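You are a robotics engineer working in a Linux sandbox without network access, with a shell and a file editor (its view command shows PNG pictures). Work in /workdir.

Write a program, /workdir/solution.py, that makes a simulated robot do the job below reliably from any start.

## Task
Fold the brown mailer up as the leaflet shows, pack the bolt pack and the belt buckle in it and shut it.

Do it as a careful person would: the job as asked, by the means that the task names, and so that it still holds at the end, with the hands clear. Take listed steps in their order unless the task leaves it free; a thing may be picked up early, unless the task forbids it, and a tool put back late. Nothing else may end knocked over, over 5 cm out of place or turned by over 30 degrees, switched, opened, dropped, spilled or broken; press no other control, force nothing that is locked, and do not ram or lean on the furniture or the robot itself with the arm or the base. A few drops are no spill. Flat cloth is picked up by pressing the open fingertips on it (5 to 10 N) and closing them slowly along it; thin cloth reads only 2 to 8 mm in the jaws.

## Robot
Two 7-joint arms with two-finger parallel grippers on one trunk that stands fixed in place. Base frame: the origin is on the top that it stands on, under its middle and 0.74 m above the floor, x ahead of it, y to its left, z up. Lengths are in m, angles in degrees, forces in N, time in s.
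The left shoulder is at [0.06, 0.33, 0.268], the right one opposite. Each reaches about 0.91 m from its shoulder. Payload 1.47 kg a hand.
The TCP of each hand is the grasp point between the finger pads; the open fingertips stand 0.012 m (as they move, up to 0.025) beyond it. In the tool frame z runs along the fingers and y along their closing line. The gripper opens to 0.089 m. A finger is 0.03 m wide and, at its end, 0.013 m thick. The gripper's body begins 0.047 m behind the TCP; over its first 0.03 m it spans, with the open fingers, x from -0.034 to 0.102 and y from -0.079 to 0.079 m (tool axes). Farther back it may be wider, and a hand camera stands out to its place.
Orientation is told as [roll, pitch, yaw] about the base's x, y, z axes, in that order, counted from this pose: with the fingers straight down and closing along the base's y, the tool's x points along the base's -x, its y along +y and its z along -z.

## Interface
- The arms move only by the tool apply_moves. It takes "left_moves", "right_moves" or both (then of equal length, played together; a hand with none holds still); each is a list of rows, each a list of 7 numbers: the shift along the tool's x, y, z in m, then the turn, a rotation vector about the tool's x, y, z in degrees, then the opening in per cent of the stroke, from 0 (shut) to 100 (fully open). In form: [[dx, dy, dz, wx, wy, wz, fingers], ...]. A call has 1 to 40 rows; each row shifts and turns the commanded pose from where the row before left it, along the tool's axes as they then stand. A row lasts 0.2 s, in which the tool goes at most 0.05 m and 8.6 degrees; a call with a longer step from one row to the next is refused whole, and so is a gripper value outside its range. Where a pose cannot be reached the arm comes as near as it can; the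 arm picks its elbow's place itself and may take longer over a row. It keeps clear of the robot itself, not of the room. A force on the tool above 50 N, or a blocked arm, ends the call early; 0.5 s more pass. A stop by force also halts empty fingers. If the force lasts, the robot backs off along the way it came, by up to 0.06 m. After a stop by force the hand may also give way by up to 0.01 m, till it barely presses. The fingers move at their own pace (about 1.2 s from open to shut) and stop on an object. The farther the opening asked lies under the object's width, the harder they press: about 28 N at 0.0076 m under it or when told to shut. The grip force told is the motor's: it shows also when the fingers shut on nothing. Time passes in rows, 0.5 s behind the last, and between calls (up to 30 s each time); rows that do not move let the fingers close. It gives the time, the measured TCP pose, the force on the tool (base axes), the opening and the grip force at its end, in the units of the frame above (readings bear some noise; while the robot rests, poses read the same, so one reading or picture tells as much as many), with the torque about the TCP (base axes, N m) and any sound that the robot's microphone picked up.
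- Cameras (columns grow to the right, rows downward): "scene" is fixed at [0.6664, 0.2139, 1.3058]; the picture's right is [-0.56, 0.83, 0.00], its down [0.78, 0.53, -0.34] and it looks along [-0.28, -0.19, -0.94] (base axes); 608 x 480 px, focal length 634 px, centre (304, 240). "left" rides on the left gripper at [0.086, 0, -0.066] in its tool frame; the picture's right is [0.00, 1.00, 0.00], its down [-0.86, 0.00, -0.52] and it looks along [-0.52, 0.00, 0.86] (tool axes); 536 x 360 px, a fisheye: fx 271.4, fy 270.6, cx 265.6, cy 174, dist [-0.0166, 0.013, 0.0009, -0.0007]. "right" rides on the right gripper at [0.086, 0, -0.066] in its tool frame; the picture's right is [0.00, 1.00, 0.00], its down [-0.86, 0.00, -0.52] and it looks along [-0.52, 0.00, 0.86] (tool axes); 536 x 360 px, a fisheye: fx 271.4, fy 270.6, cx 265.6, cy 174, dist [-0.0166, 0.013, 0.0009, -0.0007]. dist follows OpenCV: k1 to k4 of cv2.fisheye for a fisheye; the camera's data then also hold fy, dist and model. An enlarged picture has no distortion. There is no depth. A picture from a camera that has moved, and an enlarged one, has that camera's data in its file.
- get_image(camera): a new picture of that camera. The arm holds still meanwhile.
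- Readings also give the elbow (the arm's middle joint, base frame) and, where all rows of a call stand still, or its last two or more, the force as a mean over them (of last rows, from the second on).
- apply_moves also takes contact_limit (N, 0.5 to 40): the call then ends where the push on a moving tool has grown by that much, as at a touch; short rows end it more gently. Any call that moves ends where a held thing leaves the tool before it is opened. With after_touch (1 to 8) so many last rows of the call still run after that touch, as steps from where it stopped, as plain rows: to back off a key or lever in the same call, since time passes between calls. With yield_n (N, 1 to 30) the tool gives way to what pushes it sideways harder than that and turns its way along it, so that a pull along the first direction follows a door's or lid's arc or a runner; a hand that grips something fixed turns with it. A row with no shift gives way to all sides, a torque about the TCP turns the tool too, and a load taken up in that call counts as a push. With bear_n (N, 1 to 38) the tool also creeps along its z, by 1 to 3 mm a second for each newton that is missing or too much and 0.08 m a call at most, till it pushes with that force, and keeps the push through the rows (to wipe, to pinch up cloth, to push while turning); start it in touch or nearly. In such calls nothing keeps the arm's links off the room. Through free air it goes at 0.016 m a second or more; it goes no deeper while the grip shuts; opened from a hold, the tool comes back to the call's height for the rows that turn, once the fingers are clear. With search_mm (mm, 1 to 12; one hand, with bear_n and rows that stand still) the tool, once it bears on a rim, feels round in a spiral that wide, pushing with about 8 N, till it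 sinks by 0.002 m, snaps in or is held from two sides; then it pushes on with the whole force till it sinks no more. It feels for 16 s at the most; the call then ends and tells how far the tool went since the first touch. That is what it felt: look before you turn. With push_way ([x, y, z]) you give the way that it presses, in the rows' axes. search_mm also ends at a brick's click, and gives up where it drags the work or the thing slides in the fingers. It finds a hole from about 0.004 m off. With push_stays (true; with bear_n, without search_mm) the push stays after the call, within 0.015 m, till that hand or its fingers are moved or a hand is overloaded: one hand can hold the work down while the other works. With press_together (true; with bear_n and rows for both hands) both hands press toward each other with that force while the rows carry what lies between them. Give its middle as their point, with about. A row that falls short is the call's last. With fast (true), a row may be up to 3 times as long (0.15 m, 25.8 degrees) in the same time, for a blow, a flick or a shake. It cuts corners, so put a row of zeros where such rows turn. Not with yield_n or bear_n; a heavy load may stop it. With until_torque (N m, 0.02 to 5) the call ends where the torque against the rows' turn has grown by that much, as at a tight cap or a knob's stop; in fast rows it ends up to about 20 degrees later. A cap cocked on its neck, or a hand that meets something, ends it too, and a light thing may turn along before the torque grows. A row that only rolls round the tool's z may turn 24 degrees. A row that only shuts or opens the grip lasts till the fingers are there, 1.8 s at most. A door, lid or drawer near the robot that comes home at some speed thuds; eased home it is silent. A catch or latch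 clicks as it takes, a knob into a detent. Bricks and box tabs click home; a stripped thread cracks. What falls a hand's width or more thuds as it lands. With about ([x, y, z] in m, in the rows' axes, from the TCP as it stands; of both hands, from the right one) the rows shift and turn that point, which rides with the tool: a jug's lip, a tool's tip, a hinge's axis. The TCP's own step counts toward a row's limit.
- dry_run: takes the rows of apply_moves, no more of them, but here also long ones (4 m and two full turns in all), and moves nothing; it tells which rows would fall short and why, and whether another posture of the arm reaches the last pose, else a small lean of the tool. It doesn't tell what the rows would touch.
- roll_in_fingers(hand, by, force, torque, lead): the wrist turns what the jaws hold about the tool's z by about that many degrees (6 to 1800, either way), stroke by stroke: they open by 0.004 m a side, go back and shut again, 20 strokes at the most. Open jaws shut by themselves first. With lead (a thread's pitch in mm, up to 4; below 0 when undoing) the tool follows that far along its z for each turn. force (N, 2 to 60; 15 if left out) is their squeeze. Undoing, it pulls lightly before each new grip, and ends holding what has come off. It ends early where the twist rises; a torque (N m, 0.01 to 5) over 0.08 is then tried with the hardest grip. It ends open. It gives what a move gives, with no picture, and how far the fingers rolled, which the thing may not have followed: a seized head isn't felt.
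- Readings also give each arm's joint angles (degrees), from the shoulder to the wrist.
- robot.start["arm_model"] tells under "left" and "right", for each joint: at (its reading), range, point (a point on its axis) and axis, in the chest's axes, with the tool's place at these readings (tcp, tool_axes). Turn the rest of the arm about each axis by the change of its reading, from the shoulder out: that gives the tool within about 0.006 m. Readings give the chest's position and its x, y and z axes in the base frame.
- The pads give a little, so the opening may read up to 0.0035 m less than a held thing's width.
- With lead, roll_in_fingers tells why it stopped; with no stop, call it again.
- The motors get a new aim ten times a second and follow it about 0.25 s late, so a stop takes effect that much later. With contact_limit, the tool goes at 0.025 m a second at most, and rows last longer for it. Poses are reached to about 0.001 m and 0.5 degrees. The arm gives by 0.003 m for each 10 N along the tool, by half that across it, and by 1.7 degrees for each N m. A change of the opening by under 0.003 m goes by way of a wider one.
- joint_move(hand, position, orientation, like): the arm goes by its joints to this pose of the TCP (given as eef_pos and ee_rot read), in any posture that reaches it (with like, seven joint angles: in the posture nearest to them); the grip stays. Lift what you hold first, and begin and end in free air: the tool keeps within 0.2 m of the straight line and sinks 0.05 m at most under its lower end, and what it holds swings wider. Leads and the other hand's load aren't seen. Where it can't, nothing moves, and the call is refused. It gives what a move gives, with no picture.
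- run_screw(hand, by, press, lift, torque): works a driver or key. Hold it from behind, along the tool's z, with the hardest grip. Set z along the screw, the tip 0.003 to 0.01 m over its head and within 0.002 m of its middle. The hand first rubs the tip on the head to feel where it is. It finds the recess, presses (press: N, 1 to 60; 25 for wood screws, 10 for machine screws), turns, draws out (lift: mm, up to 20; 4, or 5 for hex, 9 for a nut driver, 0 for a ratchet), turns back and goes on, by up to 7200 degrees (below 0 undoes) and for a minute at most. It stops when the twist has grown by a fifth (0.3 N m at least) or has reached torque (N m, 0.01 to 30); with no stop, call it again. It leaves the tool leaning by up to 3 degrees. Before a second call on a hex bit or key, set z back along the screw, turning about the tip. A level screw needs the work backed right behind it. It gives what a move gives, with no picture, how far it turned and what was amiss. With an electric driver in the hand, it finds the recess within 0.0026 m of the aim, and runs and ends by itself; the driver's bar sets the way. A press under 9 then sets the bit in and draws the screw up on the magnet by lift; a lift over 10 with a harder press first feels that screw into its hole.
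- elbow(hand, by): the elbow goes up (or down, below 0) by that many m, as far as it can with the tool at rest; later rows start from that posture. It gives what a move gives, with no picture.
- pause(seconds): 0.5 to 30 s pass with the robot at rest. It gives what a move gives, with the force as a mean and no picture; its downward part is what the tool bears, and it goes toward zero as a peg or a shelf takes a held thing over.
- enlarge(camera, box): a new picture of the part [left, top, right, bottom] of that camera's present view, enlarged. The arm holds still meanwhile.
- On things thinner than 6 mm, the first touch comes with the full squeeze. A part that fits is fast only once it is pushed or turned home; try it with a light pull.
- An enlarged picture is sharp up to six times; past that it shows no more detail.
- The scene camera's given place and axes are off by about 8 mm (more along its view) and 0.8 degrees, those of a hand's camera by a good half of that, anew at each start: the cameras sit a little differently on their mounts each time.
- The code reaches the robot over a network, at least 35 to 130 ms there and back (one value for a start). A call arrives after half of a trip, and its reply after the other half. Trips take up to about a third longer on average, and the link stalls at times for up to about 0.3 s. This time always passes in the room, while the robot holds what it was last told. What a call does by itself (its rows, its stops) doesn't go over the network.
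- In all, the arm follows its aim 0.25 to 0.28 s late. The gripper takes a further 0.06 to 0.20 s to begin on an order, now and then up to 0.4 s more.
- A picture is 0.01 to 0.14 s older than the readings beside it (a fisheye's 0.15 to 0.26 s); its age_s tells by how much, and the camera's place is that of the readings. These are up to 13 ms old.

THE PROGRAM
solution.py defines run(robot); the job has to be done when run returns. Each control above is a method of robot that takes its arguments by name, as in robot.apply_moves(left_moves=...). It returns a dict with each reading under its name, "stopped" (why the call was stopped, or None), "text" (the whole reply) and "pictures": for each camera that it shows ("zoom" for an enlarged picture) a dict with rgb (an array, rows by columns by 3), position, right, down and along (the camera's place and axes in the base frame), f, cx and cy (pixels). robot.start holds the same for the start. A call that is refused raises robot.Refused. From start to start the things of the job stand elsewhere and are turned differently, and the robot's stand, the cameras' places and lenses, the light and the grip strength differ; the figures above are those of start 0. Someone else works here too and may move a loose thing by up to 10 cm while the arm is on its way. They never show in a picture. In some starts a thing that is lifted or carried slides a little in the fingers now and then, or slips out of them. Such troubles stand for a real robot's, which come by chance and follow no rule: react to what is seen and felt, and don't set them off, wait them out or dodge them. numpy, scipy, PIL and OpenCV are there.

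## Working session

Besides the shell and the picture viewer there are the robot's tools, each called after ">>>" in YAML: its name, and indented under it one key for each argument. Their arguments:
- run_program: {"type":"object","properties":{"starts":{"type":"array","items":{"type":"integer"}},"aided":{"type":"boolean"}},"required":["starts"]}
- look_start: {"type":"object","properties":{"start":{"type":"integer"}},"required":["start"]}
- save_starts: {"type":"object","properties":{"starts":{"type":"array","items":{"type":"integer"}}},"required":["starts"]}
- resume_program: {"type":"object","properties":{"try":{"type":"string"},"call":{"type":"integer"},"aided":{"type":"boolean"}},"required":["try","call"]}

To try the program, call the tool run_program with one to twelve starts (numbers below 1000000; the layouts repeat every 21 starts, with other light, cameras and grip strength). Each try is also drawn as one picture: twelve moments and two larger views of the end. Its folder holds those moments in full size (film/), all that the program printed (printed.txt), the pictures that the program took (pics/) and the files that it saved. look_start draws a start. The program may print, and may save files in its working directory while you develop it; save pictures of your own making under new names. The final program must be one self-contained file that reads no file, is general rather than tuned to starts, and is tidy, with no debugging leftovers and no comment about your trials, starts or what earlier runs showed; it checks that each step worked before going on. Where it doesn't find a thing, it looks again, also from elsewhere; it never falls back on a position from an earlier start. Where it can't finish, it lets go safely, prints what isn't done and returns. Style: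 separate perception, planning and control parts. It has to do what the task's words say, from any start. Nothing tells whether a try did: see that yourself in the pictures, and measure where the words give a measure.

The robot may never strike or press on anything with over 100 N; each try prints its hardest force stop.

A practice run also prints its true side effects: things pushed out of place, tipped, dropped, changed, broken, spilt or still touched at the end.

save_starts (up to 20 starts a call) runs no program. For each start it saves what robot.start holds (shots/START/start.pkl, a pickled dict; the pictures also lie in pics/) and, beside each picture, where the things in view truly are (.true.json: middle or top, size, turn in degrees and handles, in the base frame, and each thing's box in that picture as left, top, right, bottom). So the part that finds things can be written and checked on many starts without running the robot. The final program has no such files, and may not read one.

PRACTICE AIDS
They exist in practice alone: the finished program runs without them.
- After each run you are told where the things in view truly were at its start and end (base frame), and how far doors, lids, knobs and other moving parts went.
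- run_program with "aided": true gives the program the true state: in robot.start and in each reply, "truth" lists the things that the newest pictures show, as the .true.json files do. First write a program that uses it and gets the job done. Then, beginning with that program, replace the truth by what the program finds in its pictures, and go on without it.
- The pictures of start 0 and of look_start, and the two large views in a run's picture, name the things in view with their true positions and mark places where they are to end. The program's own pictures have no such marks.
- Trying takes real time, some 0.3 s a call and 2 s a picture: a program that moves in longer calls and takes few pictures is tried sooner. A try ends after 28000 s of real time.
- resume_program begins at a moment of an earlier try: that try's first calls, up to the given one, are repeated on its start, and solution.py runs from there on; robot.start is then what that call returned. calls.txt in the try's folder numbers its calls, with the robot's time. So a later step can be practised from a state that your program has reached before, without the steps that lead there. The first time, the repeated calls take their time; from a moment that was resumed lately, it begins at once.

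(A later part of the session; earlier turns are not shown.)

>>> run_program:
  starts: [48,49,50,58,60,61,62,45,43,54,56,42]
  aided: true

```text
start 48: the program ran to its end; ended at 1044 s after 497 calls; force stops 0; side effects: none; picture: runs/055_start48/film.png
truly, at the start (base frame, m): brown mailer middle [0.163, -0.116, 0.002], turned 119.0 degrees; bolt pack middle [0.2, -0.388, 0.009], turned 145.0 degrees; brown mailer inside top [0.16, -0.118, 0.003], turned 119.0 degrees; belt buckle middle [0.121, 0.217, 0.011], turned -165.0 degrees; push rivet middle [0.01, -0.677, 0.017], turned -90.0 degrees; heater key middle [0.085, -0.685, 0.014], turned 78.0 degrees; push rivet middle [0.01, -0.633, 0.017], turned -90.0 degrees; switch slider middle [0.155, -0.685, 0.017], turned 90.0 degrees; fan key middle [0.085, -0.627, 0.014], turned 74.0 degrees; rivet block middle [0.01, -0.655, 0.009], turned 90.0 degrees; switch slider middle [0.155, -0.627, 0.017], turned 96.0 degrees; memory key middle [0.23, -0.685, 0.014], turned 90.0 degrees; relay middle [0.085, -0.57, 0.008], turned 90.0 degrees; circuit board middle [0.0, -0.9, 0.021], turned 90.0 degrees; switch slider middle [0.155, -0.569, 0.017], turned 102.0 degrees; memory key middle [0.23, -0.627, 0.014], turned 86.0 degrees
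truly, at the end (base frame, m): brown mailer middle [0.256, -0.072, 0.002], turned -61.0 degrees; bolt pack middle [0.277, -0.091, 0.012], turned -154.0 degrees; brown mailer inside top [0.26, -0.07, 0.003], turned -61.0 degrees; belt buckle middle [0.246, -0.044, 0.014], turned -150.0 degrees; brown mailer right wall top middle [0.3, -0.15, 0.064], turned to 91.7 degrees (shut 90.0, open 0.0); brown mailer right back ear middle [0.329, -0.134, 0.033], turned to 89.5 degrees (shut 90.0, open 0.0); brown mailer right outer wall middle [0.302, -0.153, 0.033], turned to 89.5 degrees (shut 90.0, open 0.0); brown mailer right lid wing middle [0.297, -0.136, 0.044], turned to 103.3 degrees (shut 90.0, open 0.0); brown mailer right inner wall middle [0.298, -0.147, 0.033], turned to 87.7 degrees (shut 90.0, open 0.0); brown mailer right front ear middle [0.272, -0.166, 0.033], turned to 89.5 degrees (shut 90.0, open 0.0); brown mailer lid middle [0.261, -0.069, 0.067], turned to 91.3 degrees (shut 90.0, open 0.0); brown mailer back wall middle [0.307, -0.043, 0.033], turned to 86.3 degrees (shut 90.0, open 0.0); brown mailer tuck flap middle [0.211, -0.097, 0.041], turned to 87.3 degrees (shut 90.0, open 0.0); brown mailer front wall middle [0.206, -0.1, 0.033], turned to 87.6 degrees (shut 90.0, open 0.0); brown mailer left back ear middle [0.241, 0.023, 0.033], turned to 89.5 degrees (shut 90.0, open 0.0); brown mailer left wall top middle [0.212, 0.007, 0.064], turned to 91.7 degrees (shut 90.0, open 0.0)
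truly, parts that move: brown mailer left inner wall turns from 90 (shut) to 0 (open) degrees: 0 at the start, 0 to 109.9 on the way, 87.6 at the end; brown mailer left wall top turns from 90 (shut) to 0 (open) degrees: 0 at the start, 0 to 98.2 on the way, 91.7 at the end; brown mailer left front ear turns from 90 (shut) to 0 (open) degrees: -0 at the start, -0 to 153.2 on the way, 89.5 at the end; brown mailer left outer wall turns from 90 (shut) to 0 (open) degrees: -0 at the start, -0.1 to 90.5 on the way, 89.5 at the end; brown mailer front wall turns from 90 (shut) to 0 (open) degrees: 0 at the start, 0 to 129.9 on the way, 87.6 at the end; brown mailer left back ear turns from 90 (shut) to 0 (open) degrees: 0 at the start, -10.2 to 147.8 on the way, 89.5 at the end; brown mailer right front ear turns from 90 (shut) to 0 (open) degrees: -0 at the start, -0 to 152.1 on the way, 89.5 at the end; brown mailer left lid wing turns from 90 (shut) to 0 (open) degrees: 0 at the start, -3.6 to 172 on the way, 103 at the end
The mailer is folded, packed and shut.

start 49: the program ran to its end; ended at 1185 s after 551 calls; force stops 0; side effects: none; picture: runs/055_start49/film.png
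truly, at the start (base frame, m): brown mailer middle [0.201, -0.053, 0.002], turned 63.0 degrees; bolt pack middle [0.26, -0.307, 0.009], turned -1.0 degrees; brown mailer inside top [0.197, -0.051, 0.003], turned 63.0 degrees; belt buckle middle [0.184, 0.317, 0.011], turned -91.0 degrees; brown mailer right inner wall middle [0.29, 0.12, 0.002], turned to 0.0 degrees (shut 90.0, open 0.0); brown mailer right wall top middle [0.274, 0.09, 0.002], turned to 0.0 degrees (shut 90.0, open 0.0); brown mailer right front ear middle [0.331, 0.01, 0.002], turned to -0.0 degrees (shut 90.0, open 0.0); brown mailer right outer wall middle [0.258, 0.059, 0.002], turned to -0.0 degrees (shut 90.0, open 0.0); memory key middle [0.28, -0.519, 0.014], turned 82.0 degrees; brown mailer right back ear middle [0.176, 0.089, 0.002], turned to 0.0 degrees (shut 90.0, open 0.0); brown mailer left front ear middle [0.225, -0.195, 0.002], turned to -0.0 degrees (shut 90.0, open 0.0); brown mailer front wall middle [0.279, -0.093, 0.002], turned to 0.0 degrees (shut 90.0, open 0.0); memory key middle [0.28, -0.577, 0.014], turned 86.0 degrees; switch slider middle [0.205, -0.519, 0.017], turned 102.0 degrees; memory key middle [0.28, -0.635, 0.014], turned 90.0 degrees; switch slider middle [0.205, -0.577, 0.017], turned 96.0 degrees
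truly, at the end (base frame, m): brown mailer middle [0.291, -0.068, 0.002], turned -62.0 degrees; bolt pack middle [0.312, -0.088, 0.012], turned -154.0 degrees; brown mailer inside top [0.295, -0.066, 0.003], turned -62.0 degrees; belt buckle middle [0.282, -0.041, 0.014], turned -151.0 degrees; brown mailer right wall top middle [0.333, -0.148, 0.065], turned to 90.9 degrees (shut 90.0, open 0.0); brown mailer right outer wall middle [0.335, -0.151, 0.033], turned to 89.5 degrees (shut 90.0, open 0.0); brown mailer right lid wing middle [0.331, -0.134, 0.043], turned to 103.3 degrees (shut 90.0, open 0.0); brown mailer right inner wall middle [0.332, -0.145, 0.033], turned to 88.4 degrees (shut 90.0, open 0.0); brown mailer lid middle [0.296, -0.066, 0.066], turned to 91.7 degrees (shut 90.0, open 0.0); brown mailer back wall middle [0.343, -0.041, 0.033], turned to 86.6 degrees (shut 90.0, open 0.0); brown mailer tuck flap middle [0.246, -0.092, 0.04], turned to 86.9 degrees (shut 90.0, open 0.0); brown mailer front wall middle [0.24, -0.095, 0.033], turned to 87.1 degrees (shut 90.0, open 0.0); brown mailer left back ear middle [0.279, 0.027, 0.033], turned to 89.5 degrees (shut 90.0, open 0.0); memory key middle [0.28, -0.519, 0.014], turned 82.0 degrees; brown mailer left wall top middle [0.249, 0.012, 0.064], turned to 92.2 degrees (shut 90.0, open 0.0); brown mailer left lid wing middle [0.259, 0.002, 0.043], turned to 102.9 degrees (shut 90.0, open 0.0)
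truly, parts that move: brown mailer right inner wall turns from 90 (shut) to 0 (open) degrees: 0 at the start, 0 to 110.1 on the way, 88.4 at the end; brown mailer right wall top turns from 90 (shut) to 0 (open) degrees: 0 at the start, 0 to 97.9 on the way, 90.9 at the end; brown mailer right front ear turns from 90 (shut) to 0 (open) degrees: -0 at the start, -0 to 152.1 on the way, 89.5 at the end; brown mailer right outer wall turns from 90 (shut) to 0 (open) degrees: -0 at the start, -0 to 90.5 on the way, 89.5 at the end; brown mailer right back ear turns from 90 (shut) to 0 (open) degrees: 0 at the start, -25.3 to 149.4 on the way, 89.5 at the end; brown mailer left front ear turns from 90 (shut) to 0 (open) degrees: -0 at the start, -0 to 153.8 on the way, 89.5 at the end; brown mailer front wall turns from 90 (shut) to 0 (open) degrees: 0 at the start, -2.2 to 129.8 on the way, 87.1 at the end; brown mailer left outer wall turns from 90 (shut) to 0 (open) degrees: -0 at the start, -0.8 to 90.5 on the way, 89.5 at the end
The mailer is folded, packed and shut.

start 50: the program ran to its end; ended at 961 s after 472 calls; force stops 0; side effects: none; picture: runs/055_start50/film.png
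truly, at the start (base frame, m): brown mailer middle [0.197, -0.045, 0.002], turned 60.0 degrees; bolt pack middle [0.203, -0.331, 0.009], turned -33.0 degrees; brown mailer inside top [0.194, -0.043, 0.003], turned 60.0 degrees; belt buckle middle [0.197, 0.354, 0.011], turned -173.0 degrees; brown mailer right inner wall middle [0.293, 0.124, 0.002], turned to 0.0 degrees (shut 90.0, open 0.0); brown mailer right wall top middle [0.276, 0.094, 0.002], turned to 0.0 degrees (shut 90.0, open 0.0); brown mailer right front ear middle [0.33, 0.012, 0.002], turned to -0.0 degrees (shut 90.0, open 0.0); brown mailer right outer wall middle [0.259, 0.064, 0.002], turned to -0.0 degrees (shut 90.0, open 0.0); brown mailer front wall middle [0.274, -0.088, 0.002], turned to 0.0 degrees (shut 90.0, open 0.0); brown mailer left front ear middle [0.216, -0.187, 0.002], turned to -0.0 degrees (shut 90.0, open 0.0); brown mailer right back ear middle [0.179, 0.098, 0.002], turned to -0.0 degrees (shut 90.0, open 0.0); brown mailer left outer wall middle [0.136, -0.153, 0.002], turned to -0.0 degrees (shut 90.0, open 0.0); brown mailer left wall top middle [0.118, -0.184, 0.002], turned to 0.0 degrees (shut 90.0, open 0.0); brown mailer left inner wall middle [0.101, -0.213, 0.002], turned to 0.0 degrees (shut 90.0, open 0.0); brown mailer right lid wing middle [0.098, 0.133, 0.002], turned to 0.0 degrees (shut 90.0, open 0.0); brown mailer back wall middle [0.121, -0.001, 0.002], turned to -0.0 degrees (shut 90.0, open 0.0)
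truly, at the end (base frame, m): brown mailer middle [0.288, -0.069, 0.002], turned -62.0 degrees; bolt pack middle [0.307, -0.09, 0.012], turned -153.0 degrees; brown mailer inside top [0.292, -0.067, 0.003], turned -62.0 degrees; belt buckle middle [0.279, -0.041, 0.014], turned -152.0 degrees; brown mailer right wall top middle [0.33, -0.149, 0.064], turned to 91.5 degrees (shut 90.0, open 0.0); brown mailer right outer wall middle [0.332, -0.152, 0.033], turned to 89.5 degrees (shut 90.0, open 0.0); brown mailer right lid wing middle [0.327, -0.135, 0.043], turned to 103.2 degrees (shut 90.0, open 0.0); brown mailer right inner wall middle [0.329, -0.145, 0.033], turned to 87.9 degrees (shut 90.0, open 0.0); brown mailer lid middle [0.292, -0.067, 0.066], turned to 91.0 degrees (shut 90.0, open 0.0); brown mailer back wall middle [0.34, -0.042, 0.033], turned to 87.4 degrees (shut 90.0, open 0.0); brown mailer tuck flap middle [0.242, -0.093, 0.04], turned to 87.8 degrees (shut 90.0, open 0.0); brown mailer front wall middle [0.237, -0.096, 0.033], turned to 87.3 degrees (shut 90.0, open 0.0); brown mailer left back ear middle [0.276, 0.026, 0.033], turned to 89.5 degrees (shut 90.0, open 0.0); memory key middle [0.28, -0.519, 0.014], turned 82.0 degrees; brown mailer left wall top middle [0.246, 0.011, 0.064], turned to 92.2 degrees (shut 90.0, open 0.0); brown mailer left lid wing middle [0.256, 0.001, 0.043], turned to 102.7 degrees (shut 90.0, open 0.0)
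truly, parts that move: brown mailer right inner wall turns from 90 (shut) to 0 (open) degrees: 0 at the start, 0 to 110 on the way, 87.9 at the end; brown mailer right wall top turns from 90 (shut) to 0 (open) degrees: 0 at the start, 0 to 97.8 on the way, 91.5 at the end; brown mailer right front ear turns from 90 (shut) to 0 (open) degrees: -0 at the start, -0 to 154 on the way, 89.5 at the end; brown mailer right outer wall turns from 90 (shut) to 0 (open) degrees: -0 at the start, -0 to 90.6 on the way, 89.5 at the end; brown mailer front wall turns from 90 (shut) to 0 (open) degrees: 0 at the start, -3 to 130.1 on the way, 87.3 at the end; brown mailer left front ear turns from 90 (shut) to 0 (open) degrees: -0 at the start, -0 to 152.9 on the way, 89.5 at the end; brown mailer right back ear turns from 90 (shut) to 0 (open) degrees: -0 at the start, -27.8 to 149.7 on the way, 89.5 at the end; brown mailer left outer wall turns from 90 (shut) to 0 (open) degrees: -0 at the start, -1 to 90.4 on the way, 89.5 at the end
The mailer is folded, packed and shut.

start 58: the program ran to its end; ended at 965 s after 477 calls; force stops 0; side effects: none; picture: runs/055_start58/film.png
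truly, at the start (base frame, m): brown mailer middle [0.212, 0.074, 0.002], turned 106.0 degrees; bolt pack middle [0.29, -0.337, 0.009], turned 127.0 degrees; brown mailer inside top [0.208, 0.073, 0.003], turned 106.0 degrees; belt buckle middle [0.251, 0.412, 0.011], turned -76.0 degrees; safety goggles middle [-0.04, 0.7, 0.328], turned 90.0 degrees; ear defenders middle [-0.04, 1.0, 0.332], turned 90.0 degrees; brown mailer left front ear middle [0.327, -0.013, 0.002], turned to -0.0 degrees (shut 90.0, open 0.0); brown mailer left wall top middle [0.256, -0.08, 0.002], turned to 0.0 degrees (shut 90.0, open 0.0); brown mailer left outer wall middle [0.246, -0.046, 0.002], turned to -0.0 degrees (shut 90.0, open 0.0); brown mailer left inner wall middle [0.265, -0.113, 0.002], turned to 0.0 degrees (shut 90.0, open 0.0); brown mailer front wall middle [0.296, 0.098, 0.002], turned to 0.0 degrees (shut 90.0, open 0.0); brown mailer left back ear middle [0.16, -0.06, 0.002], turned to 0.0 degrees (shut 90.0, open 0.0); brown mailer right front ear middle [0.263, 0.208, 0.002], turned to -0.0 degrees (shut 90.0, open 0.0); brown mailer back wall middle [0.127, 0.05, 0.002], turned to -0.0 degrees (shut 90.0, open 0.0); brown mailer right outer wall middle [0.177, 0.194, 0.002], turned to -0.0 degrees (shut 90.0, open 0.0); brown mailer left lid wing middle [0.073, -0.075, 0.002], turned to 0.0 degrees (shut 90.0, open 0.0)
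truly, at the end (base frame, m): brown mailer middle [0.292, -0.068, 0.002], turned -61.0 degrees; bolt pack middle [0.312, -0.087, 0.012], turned -153.0 degrees; brown mailer inside top [0.296, -0.066, 0.003], turned -61.0 degrees; belt buckle middle [0.283, -0.041, 0.014], turned -150.0 degrees; brown mailer right wall top middle [0.337, -0.147, 0.064], turned to 92.5 degrees (shut 90.0, open 0.0); brown mailer right outer wall middle [0.338, -0.15, 0.033], turned to 89.5 degrees (shut 90.0, open 0.0); brown mailer right lid wing middle [0.333, -0.133, 0.043], turned to 103.3 degrees (shut 90.0, open 0.0); brown mailer right inner wall middle [0.335, -0.143, 0.033], turned to 86.9 degrees (shut 90.0, open 0.0); brown mailer lid middle [0.296, -0.066, 0.066], turned to 91.2 degrees (shut 90.0, open 0.0); brown mailer back wall middle [0.343, -0.04, 0.033], turned to 87.2 degrees (shut 90.0, open 0.0); brown mailer tuck flap middle [0.247, -0.093, 0.04], turned to 87.6 degrees (shut 90.0, open 0.0); memory key middle [0.28, -0.469, 0.014], turned 82.0 degrees; brown mailer front wall middle [0.242, -0.096, 0.033], turned to 87.5 degrees (shut 90.0, open 0.0); brown mailer left back ear middle [0.277, 0.027, 0.033], turned to 89.5 degrees (shut 90.0, open 0.0); brown mailer left wall top middle [0.248, 0.011, 0.064], turned to 92.4 degrees (shut 90.0, open 0.0); memory key middle [0.28, -0.527, 0.014], turned 86.0 degrees
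truly, parts that move: brown mailer left front ear turns from 90 (shut) to 0 (open) degrees: -0 at the start, -0 to 152.1 on the way, 89.5 at the end; brown mailer left wall top turns from 90 (shut) to 0 (open) degrees: 0 at the start, 0 to 98.5 on the way, 92.4 at the end; brown mailer left outer wall turns from 90 (shut) to 0 (open) degrees: -0 at the start, -0.6 to 90.4 on the way, 89.5 at the end; brown mailer left inner wall turns from 90 (shut) to 0 (open) degrees: 0 at the start, 0 to 109.9 on the way, 87 at the end; brown mailer front wall turns from 90 (shut) to 0 (open) degrees: 0 at the start, -2.8 to 129.6 on the way, 87.5 at the end; brown mailer left back ear turns from 90 (shut) to 0 (open) degrees: 0 at the start, -17 to 146.8 on the way, 89.5 at the end; brown mailer right front ear turns from 90 (shut) to 0 (open) degrees: -0 at the start, -0 to 152.4 on the way, 89.5 at the end; brown mailer back wall turns from 90 (shut) to 0 (open) degrees: -0 at the start, -0.7 to 150.1 on the way, 87.2 at the end
Trouble in packing the belt buckle: the right arm did not get through: stopped in row 12 (right hand): the held thing left the tool; the commanded pose is now the measured one
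The mailer is folded, packed and shut.

start 60: the program ran to its end; ended at 1146 s after 533 calls; force stops 0; side effects: none; picture: runs/055_start60/film.png
truly, at the start (base frame, m): brown mailer middle [0.197, -0.047, 0.002], turned 54.0 degrees; bolt pack middle [0.228, -0.361, 0.009], turned 60.0 degrees; brown mailer inside top [0.194, -0.044, 0.003], turned 54.0 degrees; belt buckle middle [0.202, 0.353, 0.011], turned 109.0 degrees; brown mailer right inner wall middle [0.312, 0.11, 0.002], turned to 0.0 degrees (shut 90.0, open 0.0); brown mailer right wall top middle [0.292, 0.082, 0.002], turned to 0.0 degrees (shut 90.0, open 0.0); brown mailer right front ear middle [0.335, -0.005, 0.002], turned to -0.0 degrees (shut 90.0, open 0.0); brown mailer right outer wall middle [0.271, 0.054, 0.002], turned to -0.0 degrees (shut 90.0, open 0.0); brown mailer front wall middle [0.268, -0.099, 0.002], turned to 0.0 degrees (shut 90.0, open 0.0); brown mailer left front ear middle [0.199, -0.191, 0.002], turned to -0.0 degrees (shut 90.0, open 0.0); brown mailer right back ear middle [0.196, 0.097, 0.002], turned to 0.0 degrees (shut 90.0, open 0.0); brown mailer left outer wall middle [0.123, -0.147, 0.002], turned to -0.0 degrees (shut 90.0, open 0.0); brown mailer left wall top middle [0.102, -0.175, 0.002], turned to 0.0 degrees (shut 90.0, open 0.0); brown mailer left inner wall middle [0.082, -0.203, 0.002], turned to 0.0 degrees (shut 90.0, open 0.0); brown mailer right lid wing middle [0.119, 0.142, 0.002], turned to 0.0 degrees (shut 90.0, open 0.0); brown mailer back wall middle [0.126, 0.006, 0.002], turned to -0.0 degrees (shut 90.0, open 0.0)
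truly, at the end (base frame, m): brown mailer middle [0.286, -0.069, 0.002], turned -62.0 degrees; bolt pack middle [0.306, -0.091, 0.012], turned -153.0 degrees; brown mailer inside top [0.29, -0.067, 0.003], turned -62.0 degrees; belt buckle middle [0.278, -0.041, 0.014], turned -150.0 degrees; brown mailer right wall top middle [0.329, -0.149, 0.065], turned to 90.1 degrees (shut 90.0, open 0.0); brown mailer right outer wall middle [0.33, -0.152, 0.033], turned to 89.5 degrees (shut 90.0, open 0.0); brown mailer right lid wing middle [0.327, -0.135, 0.044], turned to 103.3 degrees (shut 90.0, open 0.0); brown mailer right inner wall middle [0.327, -0.146, 0.034], turned to 89.2 degrees (shut 90.0, open 0.0); brown mailer right front ear middle [0.3, -0.164, 0.033], turned to 89.5 degrees (shut 90.0, open 0.0); brown mailer lid middle [0.292, -0.067, 0.066], turned to 91.8 degrees (shut 90.0, open 0.0); brown mailer back wall middle [0.338, -0.042, 0.033], turned to 86.1 degrees (shut 90.0, open 0.0); brown mailer tuck flap middle [0.241, -0.093, 0.041], turned to 86.7 degrees (shut 90.0, open 0.0); brown mailer front wall middle [0.235, -0.097, 0.033], turned to 86.9 degrees (shut 90.0, open 0.0); brown mailer left back ear middle [0.274, 0.026, 0.033], turned to 89.5 degrees (shut 90.0, open 0.0); memory key middle [0.28, -0.519, 0.014], turned 82.0 degrees; brown mailer left wall top middle [0.244, 0.01, 0.064], turned to 92.1 degrees (shut 90.0, open 0.0)
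truly, parts that move: brown mailer right inner wall turns from 90 (shut) to 0 (open) degrees: 0 at the start, 0 to 109.7 on the way, 89.2 at the end; brown mailer right wall top turns from 90 (shut) to 0 (open) degrees: 0 at the start, 0 to 94.5 on the way, 90.1 at the end; brown mailer right front ear turns from 90 (shut) to 0 (open) degrees: -0 at the start, -0 to 152.7 on the way, 89.5 at the end; brown mailer right outer wall turns from 90 (shut) to 0 (open) degrees: -0 at the start, -0 to 90.5 on the way, 89.5 at the end; brown mailer front wall turns from 90 (shut) to 0 (open) degrees: 0 at the start, 0 to 129.8 on the way, 86.9 at the end; brown mailer left front ear turns from 90 (shut) to 0 (open) degrees: -0 at the start, -0 to 150.1 on the way, 89.5 at the end; brown mailer right back ear turns from 90 (shut) to 0 (open) degrees: 0 at the start, -31.8 to 148.9 on the way, 89.5 at the end; brown mailer left outer wall turns from 90 (shut) to 0 (open) degrees: -0 at the start, -1 to 90.4 on the way, 89.5 at the end
The mailer is folded, packed and shut.

start 61: the program ran to its end; ended at 919 s after 460 calls; force stops 0; side effects: none; picture: runs/055_start61/film.png
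truly, at the start (base frame, m): brown mailer middle [0.207, 0.083, 0.002], turned 70.0 degrees; bolt pack middle [0.199, -0.289, 0.009], turned 152.0 degrees; brown mailer inside top [0.203, 0.084, 0.003], turned 70.0 degrees; belt buckle middle [0.265, 0.358, 0.011], turned 9.0 degrees; brown mailer front wall middle [0.289, 0.052, 0.002], turned to 0.0 degrees (shut 90.0, open 0.0); brown mailer right inner wall middle [0.275, 0.265, 0.002], turned to 0.0 degrees (shut 90.0, open 0.0); brown mailer left front ear middle [0.248, -0.055, 0.002], turned to -0.0 degrees (shut 90.0, open 0.0); brown mailer right wall top middle [0.263, 0.233, 0.002], turned to 0.0 degrees (shut 90.0, open 0.0); brown mailer right front ear middle [0.328, 0.16, 0.002], turned to -0.0 degrees (shut 90.0, open 0.0); brown mailer right outer wall middle [0.251, 0.2, 0.002], turned to -0.0 degrees (shut 90.0, open 0.0); brown mailer left outer wall middle [0.163, -0.034, 0.002], turned to -0.0 degrees (shut 90.0, open 0.0); brown mailer left wall top middle [0.151, -0.067, 0.002], turned to 0.0 degrees (shut 90.0, open 0.0); brown mailer right back ear middle [0.166, 0.221, 0.002], turned to 0.0 degrees (shut 90.0, open 0.0); brown mailer left inner wall middle [0.139, -0.099, 0.002], turned to 0.0 degrees (shut 90.0, open 0.0); brown mailer back wall middle [0.124, 0.114, 0.002], turned to -0.0 degrees (shut 90.0, open 0.0)
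truly, at the end (base frame, m): brown mailer middle [0.284, -0.071, 0.002], turned -61.0 degrees; bolt pack middle [0.302, -0.091, 0.012], turned -151.0 degrees; brown mailer inside top [0.287, -0.069, 0.003], turned -61.0 degrees; belt buckle middle [0.275, -0.041, 0.014], turned -151.0 degrees; brown mailer right wall top middle [0.327, -0.15, 0.064], turned to 91.4 degrees (shut 90.0, open 0.0); brown mailer right outer wall middle [0.329, -0.153, 0.033], turned to 89.5 degrees (shut 90.0, open 0.0); brown mailer right lid wing middle [0.325, -0.136, 0.044], turned to 103.3 degrees (shut 90.0, open 0.0); brown mailer right inner wall middle [0.325, -0.147, 0.033], turned to 87.9 degrees (shut 90.0, open 0.0); brown mailer right front ear middle [0.298, -0.166, 0.033], turned to 89.5 degrees (shut 90.0, open 0.0); brown mailer lid middle [0.289, -0.068, 0.067], turned to 91.4 degrees (shut 90.0, open 0.0); memory key middle [0.28, -0.419, 0.014], turned 82.0 degrees; brown mailer back wall middle [0.335, -0.043, 0.033], turned to 86.0 degrees (shut 90.0, open 0.0); brown mailer tuck flap middle [0.239, -0.096, 0.041], turned to 86.9 degrees (shut 90.0, open 0.0); memory key middle [0.28, -0.477, 0.014], turned 86.0 degrees; brown mailer front wall middle [0.233, -0.099, 0.033], turned to 86.5 degrees (shut 90.0, open 0.0); switch slider middle [0.205, -0.419, 0.017], turned 102.0 degrees
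truly, parts that move: brown mailer front wall turns from 90 (shut) to 0 (open) degrees: 0 at the start, 0 to 128.4 on the way, 86.5 at the end; brown mailer right inner wall turns from 90 (shut) to 0 (open) degrees: 0 at the start, 0 to 110.1 on the way, 87.9 at the end; brown mailer left front ear turns from 90 (shut) to 0 (open) degrees: -0 at the start, -0 to 151.2 on the way, 89.5 at the end; brown mailer right wall top turns from 90 (shut) to 0 (open) degrees: 0 at the start, 0 to 99.4 on the way, 91.4 at the end; brown mailer right front ear turns from 90 (shut) to 0 (open) degrees: -0 at the start, -0 to 153.3 on the way, 89.5 at the end; brown mailer right outer wall turns from 90 (shut) to 0 (open) degrees: -0 at the start, -0 to 90.5 on the way, 89.5 at the end; brown mailer left outer wall turns from 90 (shut) to 0 (open) degrees: -0 at the start, -1.3 to 90.4 on the way, 89.5 at the end; brown mailer left wall top turns from 90 (shut) to 0 (open) degrees: 0 at the start, 0 to 98.1 on the way, 91.5 at the end
The mailer is folded, packed and shut.

start 62: the program ran to its end; ended at 264 s after 156 calls; force stops 0; side effects: none; picture: runs/055_start62/film.png
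truly, at the start (base frame, m): brown mailer middle [0.261, 0.064, 0.002], turned 103.0 degrees; bolt pack middle [0.115, -0.174, 0.009], turned -70.0 degrees; brown mailer inside top [0.257, 0.063, 0.003], turned 103.0 degrees; belt buckle middle [0.188, 0.417, 0.011], turned -18.0 degrees; safety goggles middle [-0.04, 0.75, 0.328], turned 90.0 degrees; brown mailer left front ear middle [0.372, -0.029, 0.002], turned to -0.0 degrees (shut 90.0, open 0.0); brown mailer front wall middle [0.347, 0.084, 0.002], turned to 0.0 degrees (shut 90.0, open 0.0); brown mailer left outer wall middle [0.289, -0.058, 0.002], turned to -0.0 degrees (shut 90.0, open 0.0); brown mailer left wall top middle [0.297, -0.092, 0.002], turned to 0.0 degrees (shut 90.0, open 0.0); brown mailer left inner wall middle [0.305, -0.125, 0.002], turned to 0.0 degrees (shut 90.0, open 0.0); ear defenders middle [-0.04, 1.05, 0.332], turned 90.0 degrees; brown mailer left back ear middle [0.203, -0.067, 0.002], turned to 0.0 degrees (shut 90.0, open 0.0); brown mailer right front ear middle [0.32, 0.196, 0.002], turned to -0.0 degrees (shut 90.0, open 0.0); brown mailer back wall middle [0.175, 0.044, 0.002], turned to -0.0 degrees (shut 90.0, open 0.0); brown mailer right outer wall middle [0.233, 0.186, 0.002], turned to -0.0 degrees (shut 90.0, open 0.0); brown mailer right wall top middle [0.226, 0.22, 0.002], turned to 0.0 degrees (shut 90.0, open 0.0)
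truly, at the end (base frame, m): brown mailer middle [0.261, 0.064, 0.002], turned 103.0 degrees; bolt pack middle [0.115, -0.174, 0.009], turned -70.0 degrees; brown mailer inside top [0.257, 0.063, 0.003], turned 103.0 degrees; belt buckle middle [0.188, 0.417, 0.011], turned -18.0 degrees; brown mailer back wall middle [0.175, 0.044, 0.002], turned to -0.0 degrees (shut 90.0, open 0.0); brown mailer left back ear middle [0.203, -0.067, 0.002], turned to 0.0 degrees (shut 90.0, open 0.0); brown mailer lid middle [0.091, 0.025, 0.002], turned to -0.0 degrees (shut 90.0, open 0.0); brown mailer left outer wall middle [0.289, -0.058, 0.002], turned to -0.0 degrees (shut 90.0, open 0.0); brown mailer left lid wing middle [0.115, -0.078, 0.002], turned to 0.0 degrees (shut 90.0, open 0.0); brown mailer left wall top middle [0.297, -0.092, 0.002], turned to 0.0 degrees (shut 90.0, open 0.0); brown mailer right back ear middle [0.151, 0.157, 0.002], turned to 0.0 degrees (shut 90.0, open 0.0); brown mailer front wall middle [0.347, 0.084, 0.002], turned to 0.0 degrees (shut 90.0, open 0.0); brown mailer left inner wall middle [0.305, -0.125, 0.002], turned to 0.0 degrees (shut 90.0, open 0.0); brown mailer right lid wing middle [0.067, 0.128, 0.002], turned to 0.0 degrees (shut 90.0, open 0.0); brown mailer left front ear middle [0.372, -0.029, 0.002], turned to -0.0 degrees (shut 90.0, open 0.0); brown mailer right outer wall middle [0.233, 0.186, 0.002], turned to -0.0 degrees (shut 90.0, open 0.0)
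truly, parts that move: brown mailer left front ear turns from 90 (shut) to 0 (open) degrees: -0 at the start, -0 to -0 on the way, -0 at the end; brown mailer front wall turns from 90 (shut) to 0 (open) degrees: 0 at the start, 0 to 0 on the way, 0 at the end; brown mailer left outer wall turns from 90 (shut) to 0 (open) degrees: -0 at the start, -0 to -0 on the way, -0 at the end; brown mailer left wall top turns from 90 (shut) to 0 (open) degrees: 0 at the start, 0 to 0 on the way, 0 at the end; brown mailer left inner wall turns from 90 (shut) to 0 (open) degrees: 0 at the start, 0 to 0 on the way, 0 at the end; brown mailer left back ear turns from 90 (shut) to 0 (open) degrees: 0 at the start, 0 to 0 on the way, 0 at the end; brown mailer right front ear turns from 90 (shut) to 0 (open) degrees: -0 at the start, -0 to -0 on the way, -0 at the end; brown mailer back wall turns from 90 (shut) to 0 (open) degrees: -0 at the start, -0 to -0 on the way, -0 at the end
Trouble in looking round: the bolt pack is not found
Trouble in looking round: the bolt pack is not found
Trouble in looking round: the bolt pack is not found
Trouble in looking round: the bolt pack is not found
Not done: looking round, folding the front wall, folding the back wall, folding the first ears, setting the back wall upright, locking the first side wall, laying the lid back, turning the mailer round, folding the second ears, locking the second side wall, folding the tuck flap, folding the first wing, turning the mailer back, packing the bolt pack, packing the belt buckle, folding the second wing, shutting the lid.

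start 45: the program ran to its end; ended at 1114 s after 522 calls; force stops 0; side effects: pressed on shelf with the arm or base; picture: runs/055_start45/film.png
truly, at the start (base frame, m): brown mailer middle [0.167, -0.101, 0.002], turned 119.0 degrees; bolt pack middle [0.244, -0.44, 0.009], turned -138.0 degrees; brown mailer inside top [0.163, -0.103, 0.003], turned 119.0 degrees; belt buckle middle [0.114, 0.23, 0.011], turned 22.0 degrees; brown mailer left front ear middle [0.299, -0.159, 0.002], turned to -0.0 degrees (shut 90.0, open 0.0); push rivet middle [0.01, -0.677, 0.017], turned -90.0 degrees; heater key middle [0.085, -0.685, 0.014], turned 78.0 degrees; brown mailer front wall middle [0.244, -0.058, 0.002], turned to 0.0 degrees (shut 90.0, open 0.0); push rivet middle [0.01, -0.633, 0.017], turned -90.0 degrees; switch slider middle [0.155, -0.685, 0.017], turned 90.0 degrees; fan key middle [0.085, -0.627, 0.014], turned 74.0 degrees; rivet block middle [0.01, -0.655, 0.009], turned 90.0 degrees; switch slider middle [0.155, -0.627, 0.017], turned 96.0 degrees; memory key middle [0.23, -0.685, 0.014], turned 90.0 degrees; relay middle [0.085, -0.57, 0.008], turned 90.0 degrees; circuit board middle [0.0, -0.9, 0.021], turned 90.0 degrees
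truly, at the end (base frame, m): brown mailer middle [0.264, -0.072, 0.002], turned -62.0 degrees; bolt pack middle [0.283, -0.091, 0.012], turned -152.0 degrees; brown mailer inside top [0.268, -0.07, 0.003], turned -62.0 degrees; belt buckle middle [0.255, -0.041, 0.014], turned -152.0 degrees; brown mailer right wall top middle [0.306, -0.152, 0.065], turned to 86.2 degrees (shut 90.0, open 0.0); brown mailer right outer wall middle [0.308, -0.155, 0.033], turned to 89.5 degrees (shut 90.0, open 0.0); brown mailer right lid wing middle [0.305, -0.138, 0.043], turned to 103.3 degrees (shut 90.0, open 0.0); brown mailer right inner wall middle [0.304, -0.149, 0.034], turned to 93.1 degrees (shut 90.0, open 0.0); brown mailer lid middle [0.27, -0.069, 0.066], turned to 92.9 degrees (shut 90.0, open 0.0); brown mailer back wall middle [0.316, -0.045, 0.033], turned to 85.4 degrees (shut 90.0, open 0.0); brown mailer tuck flap middle [0.219, -0.096, 0.04], turned to 85.7 degrees (shut 90.0, open 0.0); brown mailer front wall middle [0.213, -0.099, 0.033], turned to 87.2 degrees (shut 90.0, open 0.0); brown mailer left back ear middle [0.252, 0.023, 0.034], turned to 89.5 degrees (shut 90.0, open 0.0); brown mailer left wall top middle [0.222, 0.008, 0.064], turned to 91.5 degrees (shut 90.0, open 0.0); brown mailer left lid wing middle [0.233, -0.002, 0.043], turned to 102.8 degrees (shut 90.0, open 0.0); brown mailer left outer wall middle [0.221, 0.011, 0.033], turned to 89.5 degrees (shut 90.0, open 0.0)
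truly, parts that move: brown mailer left front ear turns from 90 (shut) to 0 (open) degrees: -0 at the start, -0 to 154 on the way, 89.5 at the end; brown mailer front wall turns from 90 (shut) to 0 (open) degrees: 0 at the start, -2.7 to 129.5 on the way, 87.2 at the end; brown mailer left outer wall turns from 90 (shut) to 0 (open) degrees: -0 at the start, -0.9 to 90.4 on the way, 89.5 at the end; brown mailer left wall top turns from 90 (shut) to 0 (open) degrees: 0 at the start, 0 to 97.7 on the way, 91.5 at the end; brown mailer right front ear turns from 90 (shut) to 0 (open) degrees: -0 at the start, -0 to 153.5 on the way, 89.5 at the end; brown mailer left inner wall turns from 90 (shut) to 0 (open) degrees: 0 at the start, 0 to 109.8 on the way, 87.8 at the end; brown mailer right outer wall turns from 90 (shut) to 0 (open) degrees: -0 at the start, -0 to 90.5 on the way, 89.5 at the end; brown mailer left back ear turns from 90 (shut) to 0 (open) degrees: 0 at the start, -8.9 to 147.6 on the way, 89.5 at the end
Trouble in packing the belt buckle: the left arm was stopped on its way: stopped (left hand): the arm was blocked (upper arm on something outside); the commanded pose is now the measured one
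The mailer is folded, packed and shut.

start 43: the program ran to its end; ended at 990 s after 497 calls; force stops 0; side effects: none; picture: runs/055_start43/film.png
truly, at the start (base frame, m): brown mailer middle [0.176, -0.11, 0.002], turned 68.0 degrees; bolt pack middle [0.2, -0.4, 0.009], turned -128.0 degrees; brown mailer inside top [0.172, -0.108, 0.003], turned 68.0 degrees; belt buckle middle [0.044, 0.187, 0.011], turned 123.0 degrees; push rivet middle [0.01, -0.677, 0.017], turned -90.0 degrees; heater key middle [0.085, -0.685, 0.014], turned 78.0 degrees; push rivet middle [0.01, -0.633, 0.017], turned -90.0 degrees; brown mailer right front ear middle [0.299, -0.035, 0.002], turned to -0.0 degrees (shut 90.0, open 0.0); switch slider middle [0.155, -0.685, 0.017], turned 90.0 degrees; fan key middle [0.085, -0.627, 0.014], turned 74.0 degrees; rivet block middle [0.01, -0.655, 0.009], turned 90.0 degrees; switch slider middle [0.155, -0.627, 0.017], turned 96.0 degrees; memory key middle [0.23, -0.685, 0.014], turned 90.0 degrees; relay middle [0.085, -0.57, 0.008], turned 90.0 degrees; brown mailer front wall middle [0.258, -0.142, 0.002], turned to 0.0 degrees (shut 90.0, open 0.0); brown mailer right wall top middle [0.235, 0.039, 0.002], turned to 0.0 degrees (shut 90.0, open 0.0)
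truly, at the end (base frame, m): brown mailer middle [0.261, -0.069, 0.002], turned -61.0 degrees; bolt pack middle [0.28, -0.089, 0.012], turned -153.0 degrees; brown mailer inside top [0.264, -0.067, 0.003], turned -61.0 degrees; belt buckle middle [0.252, -0.04, 0.014], turned -149.0 degrees; brown mailer right wall top middle [0.304, -0.148, 0.064], turned to 91.4 degrees (shut 90.0, open 0.0); brown mailer right outer wall middle [0.306, -0.151, 0.033], turned to 89.5 degrees (shut 90.0, open 0.0); brown mailer right lid wing middle [0.301, -0.134, 0.044], turned to 103.3 degrees (shut 90.0, open 0.0); brown mailer right inner wall middle [0.302, -0.145, 0.033], turned to 87.9 degrees (shut 90.0, open 0.0); brown mailer lid middle [0.266, -0.066, 0.066], turned to 91.8 degrees (shut 90.0, open 0.0); brown mailer back wall middle [0.312, -0.041, 0.033], turned to 86.4 degrees (shut 90.0, open 0.0); brown mailer tuck flap middle [0.216, -0.093, 0.04], turned to 86.9 degrees (shut 90.0, open 0.0); brown mailer front wall middle [0.21, -0.097, 0.033], turned to 87.0 degrees (shut 90.0, open 0.0); brown mailer left back ear middle [0.247, 0.026, 0.033], turned to 89.5 degrees (shut 90.0, open 0.0); brown mailer left wall top middle [0.218, 0.01, 0.064], turned to 92.0 degrees (shut 90.0, open 0.0); brown mailer left lid wing middle [0.228, 0.001, 0.044], turned to 102.9 degrees (shut 90.0, open 0.0); brown mailer left outer wall middle [0.216, 0.013, 0.033], turned to 89.5 degrees (shut 90.0, open 0.0)
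truly, parts that move: brown mailer right front ear turns from 90 (shut) to 0 (open) degrees: -0 at the start, -0 to 153.4 on the way, 89.5 at the end; brown mailer front wall turns from 90 (shut) to 0 (open) degrees: 0 at the start, 0 to 129.9 on the way, 87 at the end; brown mailer right wall top turns from 90 (shut) to 0 (open) degrees: 0 at the start, 0 to 99.1 on the way, 91.4 at the end; brown mailer right outer wall turns from 90 (shut) to 0 (open) degrees: -0 at the start, -0 to 90.5 on the way, 89.5 at the end; brown mailer right inner wall turns from 90 (shut) to 0 (open) degrees: 0 at the start, 0 to 109.3 on the way, 87.9 at the end; brown mailer right back ear turns from 90 (shut) to 0 (open) degrees: 0 at the start, -29.3 to 149.7 on the way, 89.5 at the end; brown mailer left front ear turns from 90 (shut) to 0 (open) degrees: -0 at the start, -0 to 156.2 on the way, 89.5 at the end; brown mailer back wall turns from 90 (shut) to 0 (open) degrees: -0 at the start, -0.1 to 148.6 on the way, 86.4 at the end
The mailer is folded, packed and shut.

start 54: the program ran to its end; ended at 1032 s after 497 calls; force stops 0; side effects: none; picture: runs/055_start54/film.png
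truly, at the start (base frame, m): brown mailer middle [0.198, 0.073, 0.002], turned 95.0 degrees; bolt pack middle [0.123, -0.202, 0.009], turned 47.0 degrees; brown mailer inside top [0.194, 0.072, 0.003], turned 95.0 degrees; belt buckle middle [0.222, 0.397, 0.011], turned 142.0 degrees; safety goggles middle [-0.04, 0.75, 0.328], turned 90.0 degrees; ear defenders middle [-0.04, 1.05, 0.332], turned 90.0 degrees; brown mailer left front ear middle [0.294, -0.035, 0.002], turned to -0.0 degrees (shut 90.0, open 0.0); brown mailer front wall middle [0.286, 0.08, 0.002], turned to 0.0 degrees (shut 90.0, open 0.0); brown mailer right front ear middle [0.275, 0.194, 0.002], turned to -0.0 degrees (shut 90.0, open 0.0); brown mailer left outer wall middle [0.209, -0.052, 0.002], turned to -0.0 degrees (shut 90.0, open 0.0); brown mailer left wall top middle [0.212, -0.087, 0.002], turned to 0.0 degrees (shut 90.0, open 0.0); brown mailer left inner wall middle [0.214, -0.121, 0.002], turned to 0.0 degrees (shut 90.0, open 0.0); brown mailer right outer wall middle [0.188, 0.197, 0.002], turned to -0.0 degrees (shut 90.0, open 0.0)
truly, at the end (base frame, m): brown mailer middle [0.294, -0.067, 0.002], turned -63.0 degrees; bolt pack middle [0.314, -0.088, 0.012], turned -154.0 degrees; brown mailer inside top [0.298, -0.065, 0.003], turned -63.0 degrees; belt buckle middle [0.287, -0.038, 0.014], turned -151.0 degrees; brown mailer right wall top middle [0.335, -0.148, 0.064], turned to 91.9 degrees (shut 90.0, open 0.0); brown mailer right outer wall middle [0.336, -0.151, 0.033], turned to 89.5 degrees (shut 90.0, open 0.0); brown mailer right lid wing middle [0.333, -0.133, 0.045], turned to 103.3 degrees (shut 90.0, open 0.0); brown mailer right inner wall middle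 [0.333, -0.144, 0.033], turned to 87.4 degrees (shut 90.0, open 0.0); brown mailer right front ear middle [0.305, -0.163, 0.033], turned to 89.5 degrees (shut 90.0, open 0.0); brown mailer lid middle [0.299, -0.064, 0.067], turned to 91.2 degrees (shut 90.0, open 0.0); memory key middle [0.28, -0.419, 0.014], turned 82.0 degrees; brown mailer back wall middle [0.346, -0.041, 0.033], turned to 85.8 degrees (shut 90.0, open 0.0); brown mailer tuck flap middle [0.248, -0.09, 0.042], turned to 87.0 degrees (shut 90.0, open 0.0); memory key middle [0.28, -0.477, 0.014], turned 86.0 degrees; brown mailer front wall middle [0.242, -0.094, 0.033], turned to 86.3 degrees (shut 90.0, open 0.0); brown mailer left back ear middle [0.283, 0.028, 0.033], turned to 89.5 degrees (shut 90.0, open 0.0)
truly, parts that move: brown mailer left front ear turns from 90 (shut) to 0 (open) degrees: -0 at the start, -0 to 153.8 on the way, 89.5 at the end; brown mailer front wall turns from 90 (shut) to 0 (open) degrees: 0 at the start, -3 to 129.7 on the way, 86.3 at the end; brown mailer right front ear turns from 90 (shut) to 0 (open) degrees: -0 at the start, -0 to 153.3 on the way, 89.5 at the end; brown mailer left outer wall turns from 90 (shut) to 0 (open) degrees: -0 at the start, -0.4 to 90.5 on the way, 89.5 at the end; brown mailer left wall top turns from 90 (shut) to 0 (open) degrees: 0 at the start, 0 to 98.5 on the way, 92.1 at the end; brown mailer left inner wall turns from 90 (shut) to 0 (open) degrees: 0 at the start, 0 to 109.9 on the way, 87.2 at the end; brown mailer right outer wall turns from 90 (shut) to 0 (open) degrees: -0 at the start, -0 to 90.4 on the way, 89.5 at the end; brown mailer left back ear turns from 90 (shut) to 0 (open) degrees: 0 at the start, -14.2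 to 146.5 on the way, 89.5 at the end
Trouble in packing the bolt pack: the left arm did not get through: stopped in row 8 (left hand): the held thing left the tool; the commanded pose is now the measured one
the left arm did not get through: it fell short
The mailer is folded, packed and shut.

start 56: the program ran to its end; ended at 955 s after 450 calls; force stops 1, the hardest at 53 N; side effects: none; picture: runs/055_start56/film.png
truly, at the start (base frame, m): brown mailer middle [0.216, 0.062, 0.002], turned 71.0 degrees; bolt pack middle [0.129, -0.211, 0.009], turned -74.0 degrees; brown mailer inside top [0.213, 0.063, 0.003], turned 71.0 degrees; belt buckle middle [0.263, 0.376, 0.011], turned 87.0 degrees; safety goggles middle [-0.04, 0.75, 0.328], turned 90.0 degrees; brown mailer left front ear middle [0.261, -0.075, 0.002], turned to -0.0 degrees (shut 90.0, open 0.0); brown mailer front wall middle [0.299, 0.033, 0.002], turned to 0.0 degrees (shut 90.0, open 0.0); brown mailer right front ear middle [0.336, 0.142, 0.002], turned to -0.0 degrees (shut 90.0, open 0.0); brown mailer left outer wall middle [0.175, -0.056, 0.002], turned to -0.0 degrees (shut 90.0, open 0.0); ear defenders middle [-0.04, 1.05, 0.332], turned 90.0 degrees; brown mailer left wall top middle [0.164, -0.089, 0.002], turned to 0.0 degrees (shut 90.0, open 0.0); brown mailer left inner wall middle [0.153, -0.122, 0.002], turned to 0.0 degrees (shut 90.0, open 0.0); brown mailer right outer wall middle [0.257, 0.18, 0.002], turned to -0.0 degrees (shut 90.0, open 0.0); brown mailer left back ear middle [0.097, -0.018, 0.002], turned to 0.0 degrees (shut 90.0, open 0.0); brown mailer back wall middle [0.133, 0.091, 0.002], turned to -0.0 degrees (shut 90.0,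 open 0.0); brown mailer right wall top middle [0.269, 0.213, 0.002], turned to 0.0 degrees (shut 90.0, open 0.0)
truly, at the end (base frame, m): brown mailer middle [0.291, -0.067, 0.002], turned -61.0 degrees; bolt pack middle [0.312, -0.087, 0.012], turned -151.0 degrees; brown mailer inside top [0.295, -0.065, 0.003], turned -61.0 degrees; belt buckle middle [0.282, -0.038, 0.014], turned -150.0 degrees; brown mailer right wall top middle [0.335, -0.146, 0.064], turned to 91.3 degrees (shut 90.0, open 0.0); brown mailer right outer wall middle [0.336, -0.149, 0.033], turned to 89.5 degrees (shut 90.0, open 0.0); brown mailer right lid wing middle [0.332, -0.132, 0.045], turned to 103.3 degrees (shut 90.0, open 0.0); brown mailer right inner wall middle [0.333, -0.143, 0.033], turned to 88.0 degrees (shut 90.0, open 0.0); brown mailer right front ear middle [0.306, -0.162, 0.033], turned to 89.5 degrees (shut 90.0, open 0.0); brown mailer lid middle [0.297, -0.064, 0.067], turned to 91.3 degrees (shut 90.0, open 0.0); memory key middle [0.28, -0.419, 0.014], turned 82.0 degrees; brown mailer back wall middle [0.343, -0.039, 0.033], turned to 85.7 degrees (shut 90.0, open 0.0); brown mailer tuck flap middle [0.246, -0.092, 0.042], turned to 87.0 degrees (shut 90.0, open 0.0); memory key middle [0.28, -0.477, 0.014], turned 86.0 degrees; brown mailer front wall middle [0.24, -0.095, 0.033], turned to 86.8 degrees (shut 90.0, open 0.0); switch slider middle [0.205, -0.419, 0.017], turned 102.0 degrees
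truly, parts that move: brown mailer left front ear turns from 90 (shut) to 0 (open) degrees: -0 at the start, -0 to 153.6 on the way, 89.5 at the end; brown mailer front wall turns from 90 (shut) to 0 (open) degrees: 0 at the start, -2.3 to 129.3 on the way, 86.8 at the end; brown mailer right front ear turns from 90 (shut) to 0 (open) degrees: -0 at the start, -0 to 152.5 on the way, 89.5 at the end; brown mailer left outer wall turns from 90 (shut) to 0 (open) degrees: -0 at the start, -0.1 to 90.5 on the way, 89.5 at the end; brown mailer left wall top turns from 90 (shut) to 0 (open) degrees: 0 at the start, 0 to 98.5 on the way, 92.2 at the end; brown mailer left inner wall turns from 90 (shut) to 0 (open) degrees: 0 at the start, -0.1 to 110.3 on the way, 87.1 at the end; brown mailer right outer wall turns from 90 (shut) to 0 (open) degrees: -0 at the start, -0.1 to 90.4 on the way, 89.5 at the end; brown mailer left back ear turns from 90 (shut) to 0 (open) degrees: 0 at the start, -14.2 to 146 on the way, 89.5 at the end
Trouble in looking round: the left arm was stopped on its way: stopped (left hand): the force on the tool passed its limit at 53 N (the readings are from after the stop); the commanded pose is now the measured one
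The mailer is folded, packed and shut.

start 42: the program ran to its end; ended at 969 s after 470 calls; force stops 1, the hardest at 54 N; side effects: none; picture: runs/055_start42/film.png
truly, at the start (base frame, m): brown mailer middle [0.248, 0.014, 0.002], turned 83.0 degrees; bolt pack middle [0.282, -0.283, 0.009], turned -139.0 degrees; brown mailer inside top [0.244, 0.014, 0.003], turned 83.0 degrees; belt buckle middle [0.248, 0.325, 0.011], turned 23.0 degrees; brown mailer right front ear middle [0.347, 0.118, 0.002], turned to -0.0 degrees (shut 90.0, open 0.0); brown mailer left front ear middle [0.32, -0.111, 0.002], turned to -0.0 degrees (shut 90.0, open 0.0); brown mailer right inner wall middle [0.27, 0.207, 0.002], turned to 0.0 degrees (shut 90.0, open 0.0); brown mailer right wall top middle [0.266, 0.172, 0.002], turned to 0.0 degrees (shut 90.0, open 0.0); brown mailer front wall middle [0.335, 0.003, 0.002], turned to 0.0 degrees (shut 90.0, open 0.0); brown mailer right outer wall middle [0.262, 0.138, 0.002], turned to -0.0 degrees (shut 90.0, open 0.0); brown mailer left outer wall middle [0.233, -0.11, 0.002], turned to -0.0 degrees (shut 90.0, open 0.0); brown mailer left wall top middle [0.229, -0.145, 0.002], turned to 0.0 degrees (shut 90.0, open 0.0); brown mailer left inner wall middle [0.225, -0.179, 0.002], turned to 0.0 degrees (shut 90.0, open 0.0); brown mailer right back ear middle [0.175, 0.138, 0.002], turned to 0.0 degrees (shut 90.0, open 0.0); brown mailer left back ear middle [0.148, -0.09, 0.002], turned to 0.0 degrees (shut 90.0, open 0.0); brown mailer back wall middle [0.16, 0.024, 0.002], turned to -0.0 degrees (shut 90.0, open 0.0)
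truly, at the end (base frame, m): brown mailer middle [0.286, -0.054, 0.002], turned -61.0 degrees; bolt pack middle [0.305, -0.074, 0.012], turned -153.0 degrees; brown mailer inside top [0.289, -0.052, 0.003], turned -61.0 degrees; belt buckle middle [0.275, -0.026, 0.014], turned -151.0 degrees; brown mailer right wall top middle [0.329, -0.133, 0.065], turned to 90.7 degrees (shut 90.0, open 0.0); brown mailer right outer wall middle [0.331, -0.136, 0.033], turned to 89.5 degrees (shut 90.0, open 0.0); brown mailer right lid wing middle [0.325, -0.12, 0.046], turned to 103.3 degrees (shut 90.0, open 0.0); brown mailer right inner wall middle [0.327, -0.13, 0.033], turned to 88.6 degrees (shut 90.0, open 0.0); brown mailer right front ear middle [0.3, -0.149, 0.033], turned to 89.5 degrees (shut 90.0, open 0.0); brown mailer lid middle [0.289, -0.052, 0.068], turned to 88.4 degrees (shut 90.0, open 0.0); memory key middle [0.28, -0.469, 0.014], turned 82.0 degrees; brown mailer back wall middle [0.336, -0.026, 0.033], turned to 87.7 degrees (shut 90.0, open 0.0); brown mailer tuck flap middle [0.24, -0.079, 0.044], turned to 89.9 degrees (shut 90.0, open 0.0); brown mailer front wall middle [0.235, -0.082, 0.033], turned to 86.9 degrees (shut 90.0, open 0.0); brown mailer left back ear middle [0.271, 0.041, 0.033], turned to 89.5 degrees (shut 90.0, open 0.0); brown mailer left wall top middle [0.242, 0.025, 0.064], turned to 92.0 degrees (shut 90.0, open 0.0)
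truly, parts that move: brown mailer right front ear turns from 90 (shut) to 0 (open) degrees: -0 at the start, -0 to 150.5 on the way, 89.5 at the end; brown mailer left front ear turns from 90 (shut) to 0 (open) degrees: -0 at the start, -0 to 151.6 on the way, 89.5 at the end; brown mailer right inner wall turns from 90 (shut) to 0 (open) degrees: 0 at the start, -0.1 to 110.7 on the way, 88.6 at the end; brown mailer right wall top turns from 90 (shut) to 0 (open) degrees: 0 at the start, 0 to 97.1 on the way, 90.7 at the end; brown mailer front wall turns from 90 (shut) to 0 (open) degrees: 0 at the start, -2.3 to 130.1 on the way, 86.9 at the end; brown mailer right outer wall turns from 90 (shut) to 0 (open) degrees: -0 at the start, -0.6 to 90.4 on the way, 89.5 at the end; brown mailer left outer wall turns from 90 (shut) to 0 (open) degrees: -0 at the start, -0.8 to 90.4 on the way, 89.5 at the end; brown mailer left wall top turns from 90 (shut) to 0 (open) degrees: 0 at the start, 0 to 98.1 on the way, 92 at the end
Trouble in folding the first ears: the left arm was stopped on its way: stopped (left hand): the force on the tool passed its limit at 54 N (the readings are from after the stop); the commanded pose is now the measured one
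Trouble in folding the first ears: the mailer is not found
The mailer is folded, packed and shut.
```

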